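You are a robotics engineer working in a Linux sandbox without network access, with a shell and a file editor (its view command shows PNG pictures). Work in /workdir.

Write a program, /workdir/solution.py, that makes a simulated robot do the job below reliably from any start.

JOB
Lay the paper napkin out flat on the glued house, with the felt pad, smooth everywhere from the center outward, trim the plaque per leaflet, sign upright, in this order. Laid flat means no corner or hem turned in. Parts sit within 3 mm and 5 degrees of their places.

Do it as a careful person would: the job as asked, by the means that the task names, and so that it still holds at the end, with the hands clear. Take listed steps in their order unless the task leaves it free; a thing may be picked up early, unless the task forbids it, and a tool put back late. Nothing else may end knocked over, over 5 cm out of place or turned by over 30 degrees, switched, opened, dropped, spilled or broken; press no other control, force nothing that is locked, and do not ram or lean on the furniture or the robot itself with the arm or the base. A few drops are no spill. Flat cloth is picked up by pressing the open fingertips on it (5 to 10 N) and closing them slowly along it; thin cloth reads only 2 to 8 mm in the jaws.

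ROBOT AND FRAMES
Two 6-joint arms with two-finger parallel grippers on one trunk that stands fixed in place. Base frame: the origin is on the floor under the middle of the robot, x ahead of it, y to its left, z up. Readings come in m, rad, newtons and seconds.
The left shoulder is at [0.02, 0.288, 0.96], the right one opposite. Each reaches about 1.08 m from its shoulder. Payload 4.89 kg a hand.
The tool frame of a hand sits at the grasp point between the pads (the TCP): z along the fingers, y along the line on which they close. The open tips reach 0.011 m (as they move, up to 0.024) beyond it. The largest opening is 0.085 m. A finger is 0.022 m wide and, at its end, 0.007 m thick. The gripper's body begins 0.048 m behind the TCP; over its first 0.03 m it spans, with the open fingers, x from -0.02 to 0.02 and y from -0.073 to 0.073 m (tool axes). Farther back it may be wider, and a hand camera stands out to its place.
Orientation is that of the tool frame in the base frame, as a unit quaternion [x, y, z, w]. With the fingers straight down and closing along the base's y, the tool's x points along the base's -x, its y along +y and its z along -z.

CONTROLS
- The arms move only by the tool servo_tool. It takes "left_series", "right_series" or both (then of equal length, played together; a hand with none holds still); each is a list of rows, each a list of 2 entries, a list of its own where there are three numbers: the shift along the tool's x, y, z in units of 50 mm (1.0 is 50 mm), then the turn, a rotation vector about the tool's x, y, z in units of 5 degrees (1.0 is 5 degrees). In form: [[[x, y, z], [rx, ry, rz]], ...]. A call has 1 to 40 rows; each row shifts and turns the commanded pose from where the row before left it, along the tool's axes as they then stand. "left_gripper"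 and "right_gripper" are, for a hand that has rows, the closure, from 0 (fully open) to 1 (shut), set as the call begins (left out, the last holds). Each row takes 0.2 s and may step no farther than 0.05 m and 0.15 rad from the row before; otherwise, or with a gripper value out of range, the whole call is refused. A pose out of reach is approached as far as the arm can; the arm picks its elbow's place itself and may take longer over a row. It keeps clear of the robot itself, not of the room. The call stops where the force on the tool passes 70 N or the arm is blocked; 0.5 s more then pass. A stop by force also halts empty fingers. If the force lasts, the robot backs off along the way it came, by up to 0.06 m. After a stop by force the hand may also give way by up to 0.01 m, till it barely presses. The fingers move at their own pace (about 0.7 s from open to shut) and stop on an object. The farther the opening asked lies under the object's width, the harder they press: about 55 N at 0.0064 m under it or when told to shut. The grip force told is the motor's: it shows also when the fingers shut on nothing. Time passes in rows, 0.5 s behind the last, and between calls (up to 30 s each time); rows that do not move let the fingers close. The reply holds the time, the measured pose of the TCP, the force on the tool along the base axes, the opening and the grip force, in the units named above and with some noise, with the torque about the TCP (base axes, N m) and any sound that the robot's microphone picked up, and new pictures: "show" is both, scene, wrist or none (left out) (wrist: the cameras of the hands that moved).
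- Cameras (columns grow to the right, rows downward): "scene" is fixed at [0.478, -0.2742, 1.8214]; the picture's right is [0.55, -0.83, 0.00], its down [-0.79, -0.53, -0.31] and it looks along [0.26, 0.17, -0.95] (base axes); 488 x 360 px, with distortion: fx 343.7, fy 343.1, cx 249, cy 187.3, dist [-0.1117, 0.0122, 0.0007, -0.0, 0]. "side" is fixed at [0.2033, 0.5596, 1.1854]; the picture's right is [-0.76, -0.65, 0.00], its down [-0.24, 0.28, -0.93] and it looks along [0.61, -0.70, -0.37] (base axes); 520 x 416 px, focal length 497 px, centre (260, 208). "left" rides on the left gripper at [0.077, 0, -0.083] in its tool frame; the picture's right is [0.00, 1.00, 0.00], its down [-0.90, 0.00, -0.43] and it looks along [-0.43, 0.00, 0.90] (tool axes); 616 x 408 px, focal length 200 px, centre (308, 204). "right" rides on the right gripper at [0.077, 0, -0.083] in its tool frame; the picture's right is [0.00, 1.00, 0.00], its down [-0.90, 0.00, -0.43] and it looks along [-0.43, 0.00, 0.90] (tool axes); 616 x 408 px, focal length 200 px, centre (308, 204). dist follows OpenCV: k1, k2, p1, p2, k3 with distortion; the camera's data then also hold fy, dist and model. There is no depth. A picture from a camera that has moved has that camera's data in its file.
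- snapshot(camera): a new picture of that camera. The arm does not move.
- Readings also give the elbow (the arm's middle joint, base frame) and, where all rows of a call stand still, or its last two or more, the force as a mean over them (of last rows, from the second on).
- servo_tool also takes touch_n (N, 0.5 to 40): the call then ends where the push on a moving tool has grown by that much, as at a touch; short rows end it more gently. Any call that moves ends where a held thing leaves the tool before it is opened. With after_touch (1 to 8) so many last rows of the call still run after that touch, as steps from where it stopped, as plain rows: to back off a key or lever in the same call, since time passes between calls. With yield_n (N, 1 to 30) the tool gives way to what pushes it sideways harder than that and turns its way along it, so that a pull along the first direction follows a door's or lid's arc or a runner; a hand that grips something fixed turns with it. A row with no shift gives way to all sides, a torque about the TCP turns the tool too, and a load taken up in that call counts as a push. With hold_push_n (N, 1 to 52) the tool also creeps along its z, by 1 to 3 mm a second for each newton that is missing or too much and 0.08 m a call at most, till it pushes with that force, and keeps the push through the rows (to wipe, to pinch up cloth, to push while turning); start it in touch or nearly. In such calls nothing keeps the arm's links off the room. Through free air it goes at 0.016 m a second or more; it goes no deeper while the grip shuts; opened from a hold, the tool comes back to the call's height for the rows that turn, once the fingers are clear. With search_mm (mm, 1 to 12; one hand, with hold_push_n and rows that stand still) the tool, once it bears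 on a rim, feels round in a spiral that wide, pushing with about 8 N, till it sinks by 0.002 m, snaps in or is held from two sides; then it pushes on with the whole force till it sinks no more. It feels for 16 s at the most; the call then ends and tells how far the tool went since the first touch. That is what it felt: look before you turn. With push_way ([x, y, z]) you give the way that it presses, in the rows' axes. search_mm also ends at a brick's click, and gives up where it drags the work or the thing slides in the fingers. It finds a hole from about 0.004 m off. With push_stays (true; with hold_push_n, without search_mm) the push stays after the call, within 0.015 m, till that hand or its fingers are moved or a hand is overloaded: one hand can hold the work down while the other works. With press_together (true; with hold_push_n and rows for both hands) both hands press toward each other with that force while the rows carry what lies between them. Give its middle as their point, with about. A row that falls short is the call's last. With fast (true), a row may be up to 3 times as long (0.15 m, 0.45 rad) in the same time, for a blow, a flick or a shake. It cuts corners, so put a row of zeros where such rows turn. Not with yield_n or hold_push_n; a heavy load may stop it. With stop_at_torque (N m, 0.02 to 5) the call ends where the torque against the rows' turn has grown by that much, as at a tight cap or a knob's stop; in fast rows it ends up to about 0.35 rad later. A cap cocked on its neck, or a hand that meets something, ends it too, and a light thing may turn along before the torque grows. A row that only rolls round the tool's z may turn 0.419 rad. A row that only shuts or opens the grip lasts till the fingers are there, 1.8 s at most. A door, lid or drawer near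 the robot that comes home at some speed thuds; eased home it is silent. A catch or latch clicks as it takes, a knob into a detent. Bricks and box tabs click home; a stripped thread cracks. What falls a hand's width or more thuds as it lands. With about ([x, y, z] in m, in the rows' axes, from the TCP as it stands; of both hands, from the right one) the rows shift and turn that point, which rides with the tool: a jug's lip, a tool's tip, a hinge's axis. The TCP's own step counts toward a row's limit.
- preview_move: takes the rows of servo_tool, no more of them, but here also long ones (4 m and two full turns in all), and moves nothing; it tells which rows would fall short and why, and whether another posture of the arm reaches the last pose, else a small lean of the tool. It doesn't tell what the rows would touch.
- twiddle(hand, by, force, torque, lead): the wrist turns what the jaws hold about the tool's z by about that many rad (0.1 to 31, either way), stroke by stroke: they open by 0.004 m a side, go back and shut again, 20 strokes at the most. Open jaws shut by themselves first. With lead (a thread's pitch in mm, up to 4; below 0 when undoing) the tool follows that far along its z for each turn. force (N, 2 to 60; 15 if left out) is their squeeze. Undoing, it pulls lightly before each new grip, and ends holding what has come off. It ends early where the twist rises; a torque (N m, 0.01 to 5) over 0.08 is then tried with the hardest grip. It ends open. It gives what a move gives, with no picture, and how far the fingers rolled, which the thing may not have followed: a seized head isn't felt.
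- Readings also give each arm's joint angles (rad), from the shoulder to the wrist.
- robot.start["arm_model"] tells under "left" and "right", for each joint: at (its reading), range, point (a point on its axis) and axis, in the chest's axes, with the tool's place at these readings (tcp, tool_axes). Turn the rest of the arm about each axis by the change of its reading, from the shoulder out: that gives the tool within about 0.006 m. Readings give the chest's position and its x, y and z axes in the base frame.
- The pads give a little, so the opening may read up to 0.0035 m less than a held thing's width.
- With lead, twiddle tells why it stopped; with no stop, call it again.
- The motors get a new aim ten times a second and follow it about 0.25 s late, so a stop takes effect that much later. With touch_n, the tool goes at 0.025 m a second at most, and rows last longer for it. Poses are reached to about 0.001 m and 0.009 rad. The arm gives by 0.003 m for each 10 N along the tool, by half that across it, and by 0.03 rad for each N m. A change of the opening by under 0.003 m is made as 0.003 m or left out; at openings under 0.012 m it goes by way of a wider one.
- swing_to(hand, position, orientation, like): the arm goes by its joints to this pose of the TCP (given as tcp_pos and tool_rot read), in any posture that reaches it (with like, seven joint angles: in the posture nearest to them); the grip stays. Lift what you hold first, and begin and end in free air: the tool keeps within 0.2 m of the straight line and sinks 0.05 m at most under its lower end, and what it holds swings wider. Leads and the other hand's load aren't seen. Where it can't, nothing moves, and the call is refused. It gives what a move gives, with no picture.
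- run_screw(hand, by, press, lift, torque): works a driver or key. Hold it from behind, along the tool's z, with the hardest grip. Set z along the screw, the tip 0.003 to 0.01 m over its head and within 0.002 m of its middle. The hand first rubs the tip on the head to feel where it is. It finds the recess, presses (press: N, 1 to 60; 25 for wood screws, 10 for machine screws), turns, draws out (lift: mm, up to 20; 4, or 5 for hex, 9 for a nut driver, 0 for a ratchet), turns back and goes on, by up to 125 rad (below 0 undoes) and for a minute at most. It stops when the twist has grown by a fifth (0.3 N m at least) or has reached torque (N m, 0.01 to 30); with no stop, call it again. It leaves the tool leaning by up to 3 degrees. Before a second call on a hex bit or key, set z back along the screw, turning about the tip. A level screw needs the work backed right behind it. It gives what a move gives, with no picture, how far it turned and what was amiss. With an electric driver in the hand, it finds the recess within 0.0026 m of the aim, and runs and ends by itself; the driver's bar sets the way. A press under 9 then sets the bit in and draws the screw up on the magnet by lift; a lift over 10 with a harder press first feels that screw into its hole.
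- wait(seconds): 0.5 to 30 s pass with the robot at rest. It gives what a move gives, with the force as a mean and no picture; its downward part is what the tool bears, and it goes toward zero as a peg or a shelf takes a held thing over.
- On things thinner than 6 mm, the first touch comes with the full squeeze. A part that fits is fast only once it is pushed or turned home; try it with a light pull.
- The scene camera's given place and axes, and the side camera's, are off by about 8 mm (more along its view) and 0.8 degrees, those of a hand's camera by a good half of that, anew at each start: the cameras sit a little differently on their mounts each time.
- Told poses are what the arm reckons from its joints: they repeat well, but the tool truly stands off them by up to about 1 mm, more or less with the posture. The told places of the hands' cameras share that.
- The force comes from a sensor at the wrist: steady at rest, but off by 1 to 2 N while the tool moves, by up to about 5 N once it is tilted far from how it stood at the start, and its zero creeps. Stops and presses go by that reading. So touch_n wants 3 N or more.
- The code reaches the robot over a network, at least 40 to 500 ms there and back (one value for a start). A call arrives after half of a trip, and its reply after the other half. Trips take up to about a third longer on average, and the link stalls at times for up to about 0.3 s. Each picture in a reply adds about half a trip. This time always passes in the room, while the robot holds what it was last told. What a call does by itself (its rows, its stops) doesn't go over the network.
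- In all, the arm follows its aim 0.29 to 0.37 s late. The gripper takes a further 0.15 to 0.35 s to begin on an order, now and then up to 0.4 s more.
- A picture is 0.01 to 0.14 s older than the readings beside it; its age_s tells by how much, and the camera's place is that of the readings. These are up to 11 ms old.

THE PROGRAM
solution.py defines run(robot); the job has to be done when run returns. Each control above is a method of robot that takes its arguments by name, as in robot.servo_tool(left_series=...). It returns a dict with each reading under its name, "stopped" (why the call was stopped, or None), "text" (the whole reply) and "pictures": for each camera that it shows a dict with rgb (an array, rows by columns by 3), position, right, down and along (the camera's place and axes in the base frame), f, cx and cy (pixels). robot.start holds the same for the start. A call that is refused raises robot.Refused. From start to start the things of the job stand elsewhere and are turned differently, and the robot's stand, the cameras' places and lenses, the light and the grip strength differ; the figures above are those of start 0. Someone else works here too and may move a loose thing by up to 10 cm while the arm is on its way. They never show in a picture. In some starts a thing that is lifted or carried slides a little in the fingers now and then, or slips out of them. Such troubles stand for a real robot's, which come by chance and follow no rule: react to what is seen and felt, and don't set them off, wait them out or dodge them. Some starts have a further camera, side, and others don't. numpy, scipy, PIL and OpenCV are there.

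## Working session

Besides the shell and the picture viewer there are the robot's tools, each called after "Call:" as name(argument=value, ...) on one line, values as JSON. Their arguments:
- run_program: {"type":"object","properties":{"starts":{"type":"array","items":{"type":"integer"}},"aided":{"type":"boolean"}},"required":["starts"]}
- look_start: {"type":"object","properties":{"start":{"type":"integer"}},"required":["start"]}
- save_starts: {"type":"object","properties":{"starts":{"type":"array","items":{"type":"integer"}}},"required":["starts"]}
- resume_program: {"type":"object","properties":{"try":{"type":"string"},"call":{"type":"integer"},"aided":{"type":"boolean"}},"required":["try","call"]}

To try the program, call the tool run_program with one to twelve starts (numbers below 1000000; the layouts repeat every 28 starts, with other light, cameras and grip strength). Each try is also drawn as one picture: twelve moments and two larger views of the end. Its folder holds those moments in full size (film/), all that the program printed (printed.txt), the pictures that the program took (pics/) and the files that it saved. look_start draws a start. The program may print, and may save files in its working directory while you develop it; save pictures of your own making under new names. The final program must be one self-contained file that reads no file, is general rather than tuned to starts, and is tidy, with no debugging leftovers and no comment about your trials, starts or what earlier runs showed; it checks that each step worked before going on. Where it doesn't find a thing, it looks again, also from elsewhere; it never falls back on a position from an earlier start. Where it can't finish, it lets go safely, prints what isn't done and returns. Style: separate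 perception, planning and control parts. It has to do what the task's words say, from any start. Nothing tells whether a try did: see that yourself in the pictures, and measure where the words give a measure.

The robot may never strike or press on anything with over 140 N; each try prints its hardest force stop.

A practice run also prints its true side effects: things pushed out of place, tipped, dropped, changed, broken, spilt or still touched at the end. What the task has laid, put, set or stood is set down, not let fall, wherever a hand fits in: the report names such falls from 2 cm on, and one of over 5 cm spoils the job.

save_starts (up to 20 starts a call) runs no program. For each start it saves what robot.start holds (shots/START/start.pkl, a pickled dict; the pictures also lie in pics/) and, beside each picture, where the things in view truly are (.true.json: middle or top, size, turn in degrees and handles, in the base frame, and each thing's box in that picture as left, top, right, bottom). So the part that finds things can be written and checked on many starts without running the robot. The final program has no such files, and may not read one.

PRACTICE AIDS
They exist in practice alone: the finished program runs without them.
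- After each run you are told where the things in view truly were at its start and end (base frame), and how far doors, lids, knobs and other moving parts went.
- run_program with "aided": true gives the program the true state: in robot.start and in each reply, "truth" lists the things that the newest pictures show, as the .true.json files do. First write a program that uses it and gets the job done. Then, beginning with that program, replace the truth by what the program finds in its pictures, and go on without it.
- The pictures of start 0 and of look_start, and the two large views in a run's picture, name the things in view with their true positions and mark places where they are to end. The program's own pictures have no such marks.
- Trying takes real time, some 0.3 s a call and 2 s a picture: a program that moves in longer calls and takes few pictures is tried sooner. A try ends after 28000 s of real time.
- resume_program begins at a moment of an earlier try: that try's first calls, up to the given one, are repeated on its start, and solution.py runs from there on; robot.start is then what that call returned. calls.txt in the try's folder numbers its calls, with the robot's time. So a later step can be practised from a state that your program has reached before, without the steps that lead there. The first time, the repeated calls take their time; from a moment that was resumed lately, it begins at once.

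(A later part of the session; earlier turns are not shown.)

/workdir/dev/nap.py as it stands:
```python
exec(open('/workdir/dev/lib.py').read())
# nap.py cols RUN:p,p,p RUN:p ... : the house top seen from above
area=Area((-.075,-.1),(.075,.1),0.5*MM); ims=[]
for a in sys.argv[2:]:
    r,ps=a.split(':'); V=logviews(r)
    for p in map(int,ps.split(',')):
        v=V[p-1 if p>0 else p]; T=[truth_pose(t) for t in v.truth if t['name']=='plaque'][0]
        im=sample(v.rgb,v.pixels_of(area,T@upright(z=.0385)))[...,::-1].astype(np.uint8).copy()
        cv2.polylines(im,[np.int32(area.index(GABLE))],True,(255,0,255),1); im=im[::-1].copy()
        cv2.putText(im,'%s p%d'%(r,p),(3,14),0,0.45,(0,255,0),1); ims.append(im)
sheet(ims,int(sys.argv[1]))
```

```bash
cd /workdir; d=$(ls -d runs/* | tail -1); echo $d; cut -c1-190 $d/notes.txt | head -230
```

```text
runs/061_start15
  30 p11 calib left 0.77 [-0.5 1.9 0.0 yaw-0.1 tilt0]
  55 p16 calib right 0.67 [1.0 1.6 0.0 yaw-0.1 tilt0]
  55 p16 [('napk', '[-1.3 1.2 0.0 yaw0.2 tiltNone]'), ('felt', '[-0.8 1.9 0.0 yaw1.1 tilt0]'), ('chim', '[2.3 1.2 0.0 yaw-0.4 tilt0]'), ('star', '[1.3 1.3 0.0 yaw0.1 tilt0]'), ('snow', '[-0.
  73 p16 draw [-42.   6.   0.] [ 0.5 -0.6  1. ] rot0.2 F[ 4.1 -1.1  2.5] 
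  77 p17 follow right 0.67 (-13.0 -26.9 0.0 | 0.0 0.0 2.3) [1.1 0.7 0.0 yaw0.2 tilt0] nap d[-199.8  -23.8] rot-2 L[0 0 0 1] z[-38 -38 -38 -37] top-35 open1.0
  85 p17 draw [-10.   0.   0.] [0.3 0.  1.5] rot0.6 F[4.5 0.4 1.5] 
  89 p18 follow right 0.71 (-0.2 -7.6 0.0 | 0.0 0.0 0.0) [0.5 0.6 0.0 yaw0.3 tilt0] nap d[-199.6  -16.8] rot-2 L[0 0 0 1] z[-38 -38 -38 -37] top-35 open1.0
  99 p19 again napkin None [('0.82', '[-0.3 1.3 0.0 yaw0.1 tiltNone]'), ('0.30', '[-78.4 1.4 0.0 yaw-179.7 tiltNone]')]
 102 p20 there napkin 0.82 (-0.1 0.6 0.0 | 0.0 0.0 0.2) [0.3 1.4 0.0 yaw0.3 tiltNone]
 104 p21 there napkin 0.81 (-0.2 -0.1 0.0 | 0.0 0.0 0.0) [0.1 1.6 0.0 yaw0.3 tiltNone]
 114 p21 pinch left 0.0015 [ 0.4 -0.2  0.9] rot0.0 F[-1.1  0.2  5.5] 
 142 p22 follow left 0.63 (-0.4 -0.1 0.0 | 0.0 0.0 -0.0) [-1.1 1.3 0.0 yaw0.2 tilt0] nap d[-3.5  1.1] rot-2 L[ 0  0 -4  0] z[0 2 0 5] top9 open1.0
 142 p22 PRINT 0.77 flaw 0.38 (-3.9 2.2 0.0 | 0.0 0.0 -3.5) misfit 10.6
 146 p23 again felt pad None [('0.90', '[-0.6 2.0 0.0 yaw-0.0 tilt0]')]
 146 p23 fetch felt pad left Grip(x=0, y=0, yaw=0, width=28, tips=5.1, cost=0.0) lean -0 cost 0.1 
 149 p24 there felt pad 0.94 (-0.1 -0.1 0.0 | 0.0 0.0 1.1) [-0.6 1.8 0.0 yaw1.0 tilt0]
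 152 p25 there felt pad 0.82 (-0.4 0.1 0.0 | 0.0 0.0 -0.5) [-0.7 1.5 0.0 yaw0.6 tilt0]
 155 p25 gentle 26.90 0.0281 1.6
 158 p25 grip 0.0299 20.9 [-0.3  0.3 -4.2] rot0.4 F[-0.4 -0.2 -0.1] 
 164 p26 again felt pad None [('0.90', '[-0.7 1.5 0.0 yaw-0.7 tilt0]')]
 164 p26 fetch felt pad left Grip(x=0, y=0, yaw=0, width=28, tips=5.1, cost=0.0) lean -0 cost 0.1 
 168 p27 there felt pad 0.91 (-0.9 -0.0 0.0 | 0.0 0.0 1.1) [-0.8 0.6 0.0 yaw0.3 tilt0]
 171 p28 there felt pad 0.82 (0.2 0.1 0.0 | 0.0 0.0 -0.4) [-0.9 0.8 0.0 yaw-0.1 tilt0]
 174 p28 gentle 26.90 0.0281 2.7
 176 p28 grip 0.0299 16.4 [-0.2 -0.2 -4.6] rot0.4 F[-0.3  0.4  0.3] 
 183 p29 again felt pad None [('0.90', '[-1.0 1.8 0.0 yaw-0.2 tilt0]')]
 183 p29 fetch felt pad left Grip(x=0, y=0, yaw=0, width=28, tips=5.1, cost=0.0) lean -0 cost 0.1 
 187 p30 there felt pad 0.93 (-0.8 0.1 0.0 | 0.0 0.0 0.8) [-1.2 1.1 0.0 yaw0.6 tilt0]
 190 p31 there felt pad 0.83 (-0.0 -0.0 0.0 | 0.0 0.0 -0.4) [-1.1 1.0 0.0 yaw0.2 tilt0]
 192 p31 gentle 26.90 0.0281 2.5
 195 p31 grip 0.0299 16.8 [ 0.4  0.6 -4.6] rot0.7 F[-0.2  0.2 -0.4] 
 202 p32 again felt pad None [('0.87', '[-0.5 1.7 0.0 yaw-0.0 tilt0]')]
 202 p32 fetch felt pad left Grip(x=0, y=0, yaw=0, width=28, tips=5.1, cost=0.0) lean -0 cost 0.1 
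 205 p33 there felt pad 0.89 (-0.7 0.2 0.0 | 0.0 0.0 0.5) [-0.7 1.0 0.0 yaw0.4 tilt0]
 209 p34 there felt pad 0.85 (-0.1 0.2 0.0 | 0.0 0.0 -0.4) [-0.9 0.9 0.0 yaw0.0 tilt0]
 212 p34 gentle 26.90 0.0281 1.7
 214 p34 grip 0.0299 16.3 [-0.4  0.2 -4.3] rot0.5 F[ 0.1  0.2 -0.1] 
 221 p35 again felt pad None [('0.86', '[-0.8 1.8 0.0 yaw-0.6 tilt0]')]
 221 p35 fetch felt pad left Grip(x=0, y=0, yaw=0, width=28, tips=5.1, cost=0.0) lean -0 cost 0.1 
 224 p36 there felt pad 0.89 (-0.2 0.1 0.0 | 0.0 0.0 0.5) [-0.9 1.6 0.0 yaw-0.1 tilt0]
 228 p37 there felt pad 0.90 (-0.5 0.3 0.0 | 0.0 0.0 -0.3) [-1.2 1.2 0.0 yaw-0.4 tilt0]
 230 p37 gentle 26.90 0.0281 2.7
 234 p37 grip 0.0299 16.2 [ 0.3  0.3 -3.5] rot0.2 F[-0.3 -0.1  0.4] 
 240 p38 again felt pad None [('0.88', '[-0.7 1.3 0.0 yaw-0.5 tilt0]')]
 240 p38 fetch felt pad left Grip(x=0, y=0, yaw=0, width=28, tips=5.1, cost=0.0) lean -0 cost 0.1 
 244 p39 there felt pad 0.91 (-0.5 0.0 0.0 | 0.0 0.0 0.5) [-0.8 0.8 0.0 yaw0.0 tilt0]
 247 p40 there felt pad 0.83 (0.1 0.1 0.0 | 0.0 0.0 -0.1) [-0.9 0.9 0.0 yaw-0.1 tilt0]
 250 p40 gentle 26.90 0.0281 2.6
 252 p40 grip 0.0299 16.5 [ 0.4 -0.5 -4.1] rot0.2 F[ 0.  -0.2  0.8] 
 259 p41 again felt pad None [('0.89', '[-0.2 1.3 0.0 yaw-0.2 tilt0]')]
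 259 p41 fetch felt pad left Grip(x=0, y=0, yaw=0, width=28, tips=5.1, cost=0.0) lean -0 cost 0.1 
 262 p42 there felt pad 0.93 (-0.4 0.1 0.0 | 0.0 0.0 0.7) [-0.3 0.9 0.0 yaw0.5 tilt0]
 266 p43 there felt pad 0.90 (-0.3 0.3 0.0 | 0.0 0.0 -0.2) [-0.6 0.7 0.0 yaw0.3 tilt0]
 268 p43 gentle 26.90 0.0281 2.8
 271 p43 grip 0.0281 2.5 [-0.5  0.7 -0.9] rot0.3 F[-1.5  1.1  6.2] 
 273 p44 held felt pad 0.65 0.92 (-2.0 2.4 -0.1 | -0.0 0.0 0.4) (-1.9 2.1 -0.6 | -0.1 5.9 -0.6)
 273 p44   true [-1.0 1.3 0.4 yaw-0.2 tilt0]
 276 p45 follow left 0.61 (-0.1 0.3 0.0 | 0.0 0.0 0.0) [-0.8 1.3 0.0 yaw0.2 tilt0] nap d[-3.5  1.1] rot-2 L[ 0  0 -4  0] z[0 2 0 5] top9 open1.0
 276 p45 PRINT 0.78 flaw 0.36 (-4.6 2.2 0.0 | 0.0 0.0 -3.2) misfit 10.7
 278 p46 held felt pad 0.86 0.97 (0.8 0.3 -0.1 | -0.0 0.0 0.5) (-0.5 0.1 -0.0 | 0.1 6.4 0.1)
 278 p46   true [0.3 2.5 0.5 yaw0.8 tilt0]
 286 p46 shift [ 0.8  0.3 -0.5] rot0.2 F[0.5 2.6 4.1]  2.6
 289 p47 follow left 0.58 (0.1 -0.2 0.0 | 0.0 0.0 -0.0) [-1.0 1.2 0.0 yaw0.2 tilt0] nap d[-3.2 -0.4] rot0 L[ -1  -1  -7 -11] z[ 7  9  8 11] top23 open0.96
 289 p47 PRINT 0.77 flaw 0.40 (-2.0 2.0 0.0 | 0.0 0.0 -1.2) misfit 5.0
 291 p48 held felt pad 0.89 0.98 (0.1 0.0 -0.1 | 0.0 0.0 0.3) (-0.8 -0.1 -0.3 | 0.1 5.2 -0.1)
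 291 p48   true [-0.3 1.8 -0.3 yaw1.5 tilt0]
 298 p48 shift [ 0.9  0.5 -0.4] rot0.3 F[0.6 1.8 4. ]  2.3
 301 p49 follow left 0.58 (0.0 -0.1 0.0 | 0.0 0.0 -0.0) [-1.1 1.2 0.0 yaw0.2 tilt0] nap d[-2.9 -0.9] rot-0 L[ -1  -1  -7 -11] z[ 6  7 11 10] top20 open0.97
 301 p49 PRINT 0.78 flaw 0.38 (-2.7 1.7 0.0 | 0.0 0.0 -0.7) misfit 4.4
 303 p50 held felt pad 0.88 0.95 (0.1 0.0 -0.1 | -0.0 0.0 -0.1) (-0.9 -0.1 -0.2 | 0.1 5.3 -0.3)
 303 p50   true [0.2 2.1 -0.4 yaw1.4 tilt0]
 310 p50 shift [ 0.7  0.5 -0.4] rot0.3 F[0.4 2.  4. ]  3.1
 313 p51 follow left 0.65 (0.1 0.2 0.0 | 0.0 0.0 0.0) [-0.9 1.1 0.0 yaw0.2 tilt0] nap d[-1.3 -1.2] rot-0 L[ -2  -5  -9 -10] z[ 7  6 13 11] top19 open0.93
 313 p51 PRINT 0.76 flaw 0.40 (-0.3 1.3 0.0 | 0.0 0.0 -1.2) misfit 3.3
 315 p52 held felt pad 0.85 0.98 (0.1 -0.0 -0.1 | 0.0 0.0 -0.1) (-1.0 -0.2 -0.0 | 0.1 5.4 -0.5)
 315 p52   true [0.1 1.9 -0.3 yaw0.7 tilt0]
 322 p52 shift [ 1.   0.5 -0.6] rot0.1 F[1.3 1.3 3.8]  2.2
 324 p53 follow left 0.67 (0.1 -0.0 0.0 | 0.0 0.0 -0.0) [-1.0 1.0 0.0 yaw0.2 tilt0] nap d[-1. -2.] rot-0 L[ -2  -7 -10  -9] z[ 7  6 15 11] top19 open0.92
 324 p53 PRINT 0.74 flaw 0.39 (0.0 1.0 0.0 | 0.0 0.0 -1.2) misfit 2.8
 326 p54 held felt pad 0.87 0.98 (0.1 -0.1 -0.1 | 0.0 0.0 0.1) (-1.2 -0.2 0.1 | 0.1 5.5 -0.3)
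 326 p54   true [0.1 2.3 0.1 yaw1.3 tilt0]
 333 p54 shift [ 1.   0.  -0.6] rot0.7 F[1.6 1.  3.1]  2.6
 336 p55 held felt pad 0.86 0.96 (0.2 -0.0 -0.1 | 0.0 0.0 -0.3) (-1.4 -0.2 0.3 | 0.2 6.0 -0.6)
 336 p55   true [0.9 2.0 -0.3 yaw0.9 tilt0]
 341 p55 dab [  0. -12.] [ 0.7  0.  -0.5] rot0.3 F[-0.5  0.1  4.9]  2.4
 347 p55 dab [ 21.5 -19.3] [ 0.7 -0.5 -0.8] rot0.4 F[-0.8  0.6  4. ]  2.1
 354 p55 dab [-21.5 -19.3] [-0.7  0.  -0.9] rot0.2 F[-0.7  0.3  4. ]  1.6
 360 p55 dab [21.5  3. ] [ 0.1 -0.1 -0.6] rot0.6 F[-1.3  0.6  3.8]  2.1
 366 p55 dab [-21.5   3. ] [-0.2 -0.1 -0.8] rot0.2 F[-0.4  0.1  4.3]  1.9
 372 p55 dab [10.8 15. ] [ 0.9  0.2 -0.9] rot0.3 F[-1.1  0.5  3.8]  3.4
 378 p55 dab [-10.8  15. ] [ 1.2 -1.  -0.9] rot0.3 F[-0.3  0.8  4. ]  2.6
 384 p55 dab [  0.  -41.5] [-0.4  0.1 -0.8] rot0.5 F[-0.5  0.8  4.5]  2.3
 390 p55 dab [ 21.5 -41.5] [ 0.6  0.  -0.5] rot0.5 F[-0.8  0.7  4.4]  2.3
 396 p55 dab [-21.5 -41.5] [-0.3 -0.8 -0.8] rot0.4 F[-1.2  0.9  4.4]  2.7
 402 p55 dab [ 0. 27.] [ 0.4  0.  -0.9] rot0.4 F[-0.8 -0.1  3.7]  2.4
 405 p56 follow left 0.69 (-0.2 0.0 0.0 | 0.0 0.0 0.0) [-1.0 1.2 0.0 yaw0.2 tilt0] nap d[-0.2 -1.2] rot-2 L[-2 -6 -8 -7] z[5 2 5 2] top13 open0.95
 405 p56 PRINT 0.72 flaw 0.37 (0.3 -1.0 0.0 | 0.0 0.0 -2.7) misfit 5.2
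 407 p57 held felt pad 0.84 0.95 (-0.0 0.0 -0.1 | -0.0 0.0 0.2) (-1.6 0.0 0.4 | 0.1 5.8 -0.1)
 407 p57   true [0.9 1.8 -0.1 yaw0.7 tilt0]
 414 p57 shift [-0.1 -0.1 -1. ] rot0.2 F[-1.8  1.3  4.7]  2.6
 417 p58 follow left 0.69 (0.2 -0.1 0.0 | 0.0 0.0 -0.0) [-1.1 1.0 0.0 yaw0.2 tilt0] nap d[ 0.1 -1.3] rot-2 L[-3 -6 -8 -7] z[5 2 5 3] top13 open0.95
 417 p58 PRINT 0.71 flaw 0.38 (0.6 -1.0 0.0 | 0.0 0.0 -2.5) misfit 4.5
 419 p59 held felt pad 0.86 0.95 (0.0 0.0 -0.1 | -0.0 0.0 -0.1) (-1.5 -0.1 0.4 | 0.1 5.6 -0.3)
 419 p59   true [0.8 1.8 -0.4 yaw0.9 tilt0]
 425 p59 shift [-0.2 -0.1 -1.1] rot0.1 F[-1.   0.2  2.5]  2.6
 428 p60 follow left 0.67 (-0.2 0.3 0.0 | 0.0 0.0 -0.0) [-0.8 1.2 0.0 yaw0.2 tilt0] nap d[ 0.1 -1.3] rot-2 L[-3 -6 -8 -7] z[5 2 5 2] top14 open0.95
 428 p60 PRINT 0.70 flaw 0.38 (0.9 -1.1 0.0 | 0.0 0.0 -3.0) misfit 5.5
 430 p61 held felt pad 0.81 0.95 (0.0 -0.1 -0.1 | 0.0 0.0 -0.4) (-1.8 -0.1 0.6 | 0.2 6.1 -0.4)
 430 p61   true [0.5 2.4 -1.1 yaw0.7 tilt0]
 437 p61 shift [ 0.5 -0.6 -1.4] rot0.4 F[-2.4  0.   4.5]  2.5
 440 p62 follow left 0.69 (-0.0 -0.2 0.0 | 0.0 0.0 -0.0) [-0.9 1.2 0.0 yaw0.2 tilt0] nap d[-0.2 -1.2] rot-2 L[-2 -6 -8 -7] z[5 2 5 2] top15 open0.95
 440 p62 PRINT 0.69 flaw 0.38 (0.9 -1.4 0.0 | 0.0 0.0 -2.5) misfit 4.8
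 442 p63 held felt pad 0.86 0.96 (0.1 0.0 -0.1 | 0.0 0.0 0.0) (-1.2 -0.1 0.3 | 0.1 5.1 -0.0)
 442 p63   true [0.6 1.8 -0.1 yaw0.5 tilt0]
 448 p63 shift [-0.2 -0.7 -1.1] rot0.3 F[-2.  -0.7  4. ]  2.5
 451 p64 follow left 0.68 (-0.0 -0.0 0.0 | 0.0 0.0 0.0) [-0.9 1.2 0.0 yaw0.2 tilt0] nap d[-0.2 -1.2] rot-2 L[-2 -6 -8 -7] z[2 2 5 2] top15 open0.95
 451 p64 PRINT 0.70 flaw 0.38 (0.9 -1.1 0.0 | 0.0 0.0 -2.5) misfit 4.7
 453 p65 held felt pad 0.86 0.96 (0.1 0.0 -0.1 | 0.0 0.0 -0.0) (-1.7 -0.0 0.6 | 0.1 5.8 -0.1)
 453 p65   true [1.4 1.6 -0.9 yaw0.9 tilt0]
 460 p65 shift [-0.5 -0.8 -1.1] rot0.3 F[-2.1 -0.3  4.1]  2.1
 462 p66 held felt pad 0.86 0.94 (0.1 0.1 -0.1 | -0.0 0.0 0.1) (-1.5 -0.1 0.5 | 0.1 5.3 -0.1)
 462 p66   true [1.2 1.9 -1.3 yaw0.5 tilt0]
 474 p66 hold [-0.7 -0.4  0.2] rot0.1 F[-1.   1.9  5. ] 
 482 p66     [ 0.6 -0.8 -1.4] rot0.4 F[-0.6 -2.1  3.8]  2.1
 483 p67 stroke [-43.  -11.7] [-0.8  1.8  5.1] nap d[-0.2 -0.7] rot-1 L[-2 -6 -7 -7] z[2 5 1 2] top16 open0.95
 491 p67     [ 0.2 -1.2 -1.4] rot0.5 F[ 0.7 -1.8  3.4]  2.9
 492 p68 stroke [-43.  -41.3] [-1.5  1.7  7.1] nap d[-0.1 -0.5] rot-1 L[-3 -7 -7 -7] z[0 7 1 3] top16 open0.95
 501 p68     [-0.2 -1.1 -1.4] rot0.2 F[-1.3 -1.8  3.8]  2.9
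 502 p69 stroke [-43.  18.] [-0.8  1.7  5.2] nap d[-1.   0.8] rot1 L[ -2 -11  -8  -7] z[ 0 14  1  5] top14 open0.95
 511 p69     [-0.  -0.4 -1.6] rot0.8 F[ 1.4 -1.6  4.3]  2.1
 512 p70 stroke [-43. -71.] [-1.3  1.8  7.2] nap d[-1.5  1. ] rot1 L[ -3 -13  -8  -6] z[ 0 15  1  4] top15 open0.95
 521 p70     [-0.6 -1.3 -1.3] rot0.7 F[-1.5 -1.4  4.5]  2.4
 522 p71 stroke [-28.7  34. ] [-0.7  1.6  5.5] nap d[-1.6  1.7] rot2 L[ -3 -15 -10  -7] z[ 0 16  2  7] top16 open0.96
 530 p71     [ 1.1 -0.1 -1.6] rot0.2 F[1.8 0.1 3.9]  2.7
 532 p72 stroke [-14.3 -71. ] [-0.9  1.3  7.1] nap d[-1.9  0.8] rot1 L[ -6 -12 -10  -6] z[ 0 14  2  7] top14 open0.95
 540 p72     [-0.5 -0.4 -1.4] rot0.3 F[-2.9 -1.3  5.5]  2.0
 543 p73 stroke [-14.3  50. ] [-0.8  1.3  6.7] nap d[-2.1  0.8] rot1 L[ -6 -12 -11  -6] z[ 0 14  1  7] top14 open0.93
 553 p74 follow left 0.71 (-0.1 -0.0 0.0 | 0.0 0.0 0.0) [-0.9 1.3 0.0 yaw0.2 tilt0] nap d[-1.9  0.3] rot1 L[ -6 -11 -11  -6] z[ 0 13  4  7] top13 open0.94
 553 p74 PRINT 0.55 flaw 0.59 (0.4 1.0 0.0 | 0.0 0.0 -2.2) misfit 4.3
 555 p75 held felt pad 0.93 0.99 (-0.2 -0.2 -0.1 | 0.0 0.0 -0.2) (-1.3 -0.2 0.3 | 0.2 4.0 -0.0)
 555 p75   true [0.4 1.6 -0.7 yaw0.0 tilt0]
 562 p75 shift [ 0.7  0.3 -1.3] rot0.2 F[1.4 0.1 3.4]  2.4
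 565 p76 follow left 0.72 (0.1 0.1 0.0 | 0.0 0.0 -0.0) [-0.8 1.2 0.0 yaw0.2 tilt0] nap d[-1.7  0.5] rot0 L[ -6 -11 -11  -7] z[ 1 13  4  7] top13 open0.94
 565 p76 PRINT 0.55 flaw 0.59 (0.7 1.0 0.0 | 0.0 0.0 -2.5) misfit 4.5
 568 p77 held felt pad 0.89 0.97 (0.1 -0.0 -0.1 | 0.0 0.0 -0.1) (-1.3 -0.1 0.5 | 0.2 4.3 -0.0)
 568 p77   true [0.6 2.0 -0.6 yaw0.3 tilt0]
 574 p77 shift [ 0.8 -0.7 -1.5] rot0.3 F[ 0.8 -0.4  3.2]  2.4
 578 p78 follow left 0.72 (0.0 -0.0 0.0 | 0.0 0.0 0.0) [-0.9 1.1 0.0 yaw0.2 tilt0] nap d[-1.7  0.5] rot0 L[ -6 -11 -11  -7] z[ 1 13  4  7] top13 open0.93
 578 p78 PRINT 0.57 flaw 0.56 (0.4 1.0 0.0 | 0.0 0.0 -2.0) misfit 3.9
 580 p79 held felt pad 0.89 0.95 (0.0 0.0 -0.1 | 0.0 0.0 -0.0) (-1.7 -0.1 0.8 | 0.1 5.0 0.1)
 580 p79   true [0.8 2.1 -0.6 yaw-0.1 tilt1]
 586 p79 shift [ 1.6  0.7 -1.4] rot0.5 F[1.2 1.3 3.7]  2.4
 589 p80 follow left 0.71 (-0.2 0.0 0.0 | 0.0 0.0 -0.0) [-0.8 1.3 0.0 yaw0.2 tilt0] nap d[-1.7  0.5] rot0 L[ -6 -11 -11  -7] z[ 1 13  4  7] top13 open0.93
 589 p80 PRINT 0.56 flaw 0.57 (0.7 1.0 0.0 | 0.0 0.0 -2.5) misfit 4.5
 591 p81 held felt pad 0.91 0.94 (0.0 0.0 -0.1 | 0.0 0.0 0.0) (-1.2 -0.0 0.5 | 0.1 4.0 0.0)
 591 p81   true [0.9 1.9 -1.5 yaw0.5 tilt0]
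 597 p81 shift [ 1.6  0.2 -1.5] rot0.2 F[1.2 1.  3.2]  2.4
 601 p82 follow left 0.72 (0.1 0.2 0.0 | 0.0 0.0 0.0) [-0.6 1.3 0.0 yaw0.2 tilt0] nap d[-1.7  0.5] rot0 L[ -6 -11 -11  -7] z[ 1 13  4  7] top13 open0.93
 601 p82 PRINT 0.56 flaw 0.57 (1.0 0.9 0.0 | 0.0 0.0 -2.2) misfit 4.4
 603 p83 held felt pad 0.92 0.94 (0.1 0.0 -0.1 | 0.0 0.0 0.1) (-1.2 -0.0 0.5 | 0.2 3.9 0.2)
 603 p83   true [1.2 1.9 -1.3 yaw0.4 tilt0]
 610 p83 shift [ 0.4 -0.3 -1.4] rot0.1 F[ 0.8 -0.6  3.9]  2.0
 617 p84 held felt pad 0.81 0.89 (-0.0 -0.3 -0.0 | 0.0 0.0 -0.6) (-2.9 -0.2 1.7 | 0.1 6.5 -0.2)
 617 p84   true [0.9 1.6 -0.7 yaw0.3 tilt1]
 632 p85 again felt pad None [('0.98', '[1.1 1.3 0.0 yaw0.3 tilt0]')]
 632 p85 fetch felt pad right Grip(x=0, y=0, yaw=0, width=28, tips=5.1, cost=0.0) lean -0 cost 0.0 
 634 p86 there felt pad 0.97 (0.3 -0.2 0.0 | 0.0 0.0 0.3) [1.4 1.0 0.0 yaw0.7 tilt0]
 637 p87 there felt pad 0.80 (-0.8 0.0 0.0 | 0.0 0.0 0.2) [0.7 1.1 0.0 yaw0.9 tilt0]
 640 p87 gentle 26.90 0.0281 3.0
 643 p87 grip 0.0299 16.9 [ 0.9 -0.1 -4.1] rot0.4 F[0.2 0.  0.7] 
 648 p88 again felt pad None [('0.99', '[1.5 0.6 0.0 yaw-0.2 tilt0]')]
 648 p88 fetch felt pad right Grip(x=0, y=0, yaw=0, width=28, tips=5.1, cost=0.0) lean -0 cost 0.0 
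 650 p89 there felt pad 0.98 (-0.0 -0.2 0.0 | 0.0 0.0 0.3) [1.4 0.4 0.0 yaw0.1 tilt0]
 654 p90 there felt pad 0.80 (-0.4 0.1 0.0 | 0.0 0.0 0.3) [1.0 0.5 0.0 yaw0.4 tilt0]
 656 p90 gentle 26.90 0.0281 2.4
 659 p90 grip 0.0299 21.1 [-0.3 -0.4 -3.5] rot0.3 F[ 0.6 -0.3  0.7] 
 664 p91 again felt pad None [('0.94', '[1.4 0.7 0.0 yaw0.1 tilt0]')]
 664 p91 fetch felt pad right Grip(x=0, y=0, yaw=0, width=28, tips=5.1, cost=0.0) lean -0 cost 0.0 
 665 p92 there felt pad 0.96 (-0.2 -0.2 0.0 | 0.0 0.0 0.3) [1.2 0.5 0.0 yaw0.4 tilt0]
 669 p93 there felt pad 0.81 (-0.4 -0.0 0.0 | 0.0 0.0 0.2) [0.8 0.5 0.0 yaw0.5 tilt0]
 671 p93 gentle 26.90 0.0281 2.5
 674 p93 grip 0.0299 16.4 [ 1.7  0.3 -5. ] rot0.4 F[ 0.2 -0.4  1.4] 
 679 p94 again felt pad None [('0.97', '[0.9 1.6 0.0 yaw0.4 tilt0]')]
 679 p94 fetch felt pad right Grip(x=0, y=0, yaw=0, width=28, tips=5.1, cost=0.0) lean -0 cost 0.0 
 680 p95 there felt pad 0.96 (-0.5 -0.4 0.0 | 0.0 0.0 0.1) [0.3 1.2 0.0 yaw0.5 tilt0]
 684 p96 there felt pad 0.81 (-0.1 0.0 0.0 | 0.0 0.0 0.0) [0.2 1.2 0.0 yaw0.5 tilt0]
 686 p96 gentle 26.90 0.0281 1.8
 690 p96 grip 0.0299 15.0 [ 0.3 -0.2 -3.2] rot0.4 F[-0.2  0.3  1.6] 
 695 p97 again felt pad None [('0.98', '[1.5 0.9 0.0 yaw-0.3 tilt0]')]
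 695 p97 fetch felt pad right Grip(x=0, y=0, yaw=0, width=28, tips=5.1, cost=0.0) lean -0 cost 0.0 
 696 p98 there felt pad 0.95 (-0.1 -0.1 0.0 | 0.0 0.0 0.1) [1.5 0.8 0.0 yaw-0.1 tilt0]
 700 p99 there felt pad 0.77 (-0.6 -0.0 0.0 | 0.0 0.0 0.3) [0.8 0.8 0.0 yaw0.2 tilt0]
 703 p99 gentle 26.90 0.0281 3.5
 706 p99 grip 0.0281 19.6 [ 1.1 -0.4 -1.8] rot0.3 F[-0.7 -0.4  5.4] 
 711 p100 again felt pad None [('0.94', '[1.3 0.9 0.0 yaw-0.4 tilt0]')]
 711 p100 fetch felt pad right Grip(x=0, y=0, yaw=0, width=28, tips=5.1, cost=0.0) lean -0 cost 0.0 
 712 p101 there felt pad 0.94 (-0.1 -0.1 0.0 | 0.0 0.0 0.6) [1.2 0.8 0.0 yaw0.2 tilt0]
 716 p102 there felt pad 0.82 (-0.2 -0.3 0.0 | 0.0 0.0 -0.0) [1.0 0.5 0.0 yaw0.2 tilt0]
 718 p102 gentle 26.90 0.0281 2.1
 722 p102 grip 0.0299 16.9 [ 0.1  1.2 -4.2] rot0.2 F[-0.2  0.1  1.8] 
 727 p103 again felt pad None [('0.97', '[1.4 1.1 0.0 yaw0.2 tilt0]')]
 727 p103 fetch felt pad right Grip(x=0, y=0, yaw=0, width=28, tips=5.1, cost=0.0) lean -0 cost 0.0 
 728 p104 there felt pad 0.97 (-0.2 -0.3 0.0 | 0.0 0.0 0.2) [1.3 0.7 0.0 yaw0.3 tilt0]
 732 p105 there felt pad 0.83 (-0.3 0.0 0.0 | 0.0 0.0 0.4) [1.0 0.8 0.0 yaw0.8 tilt0]
 734 p105 gentle 26.90 0.0281 2.2
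 737 p105 grip 0.0299 16.7 [ 0.1  0.  -3.7] rot0.6 F[0.4 0.1 1.5] 
 741 p105 TROUBLE the felt pad could not be taken
```

```bash
cd /workdir; python3 dev/nap.py 5 '061*:22,45,47,49,51,53,56,64,74,82'
```

```text
(no output)
```

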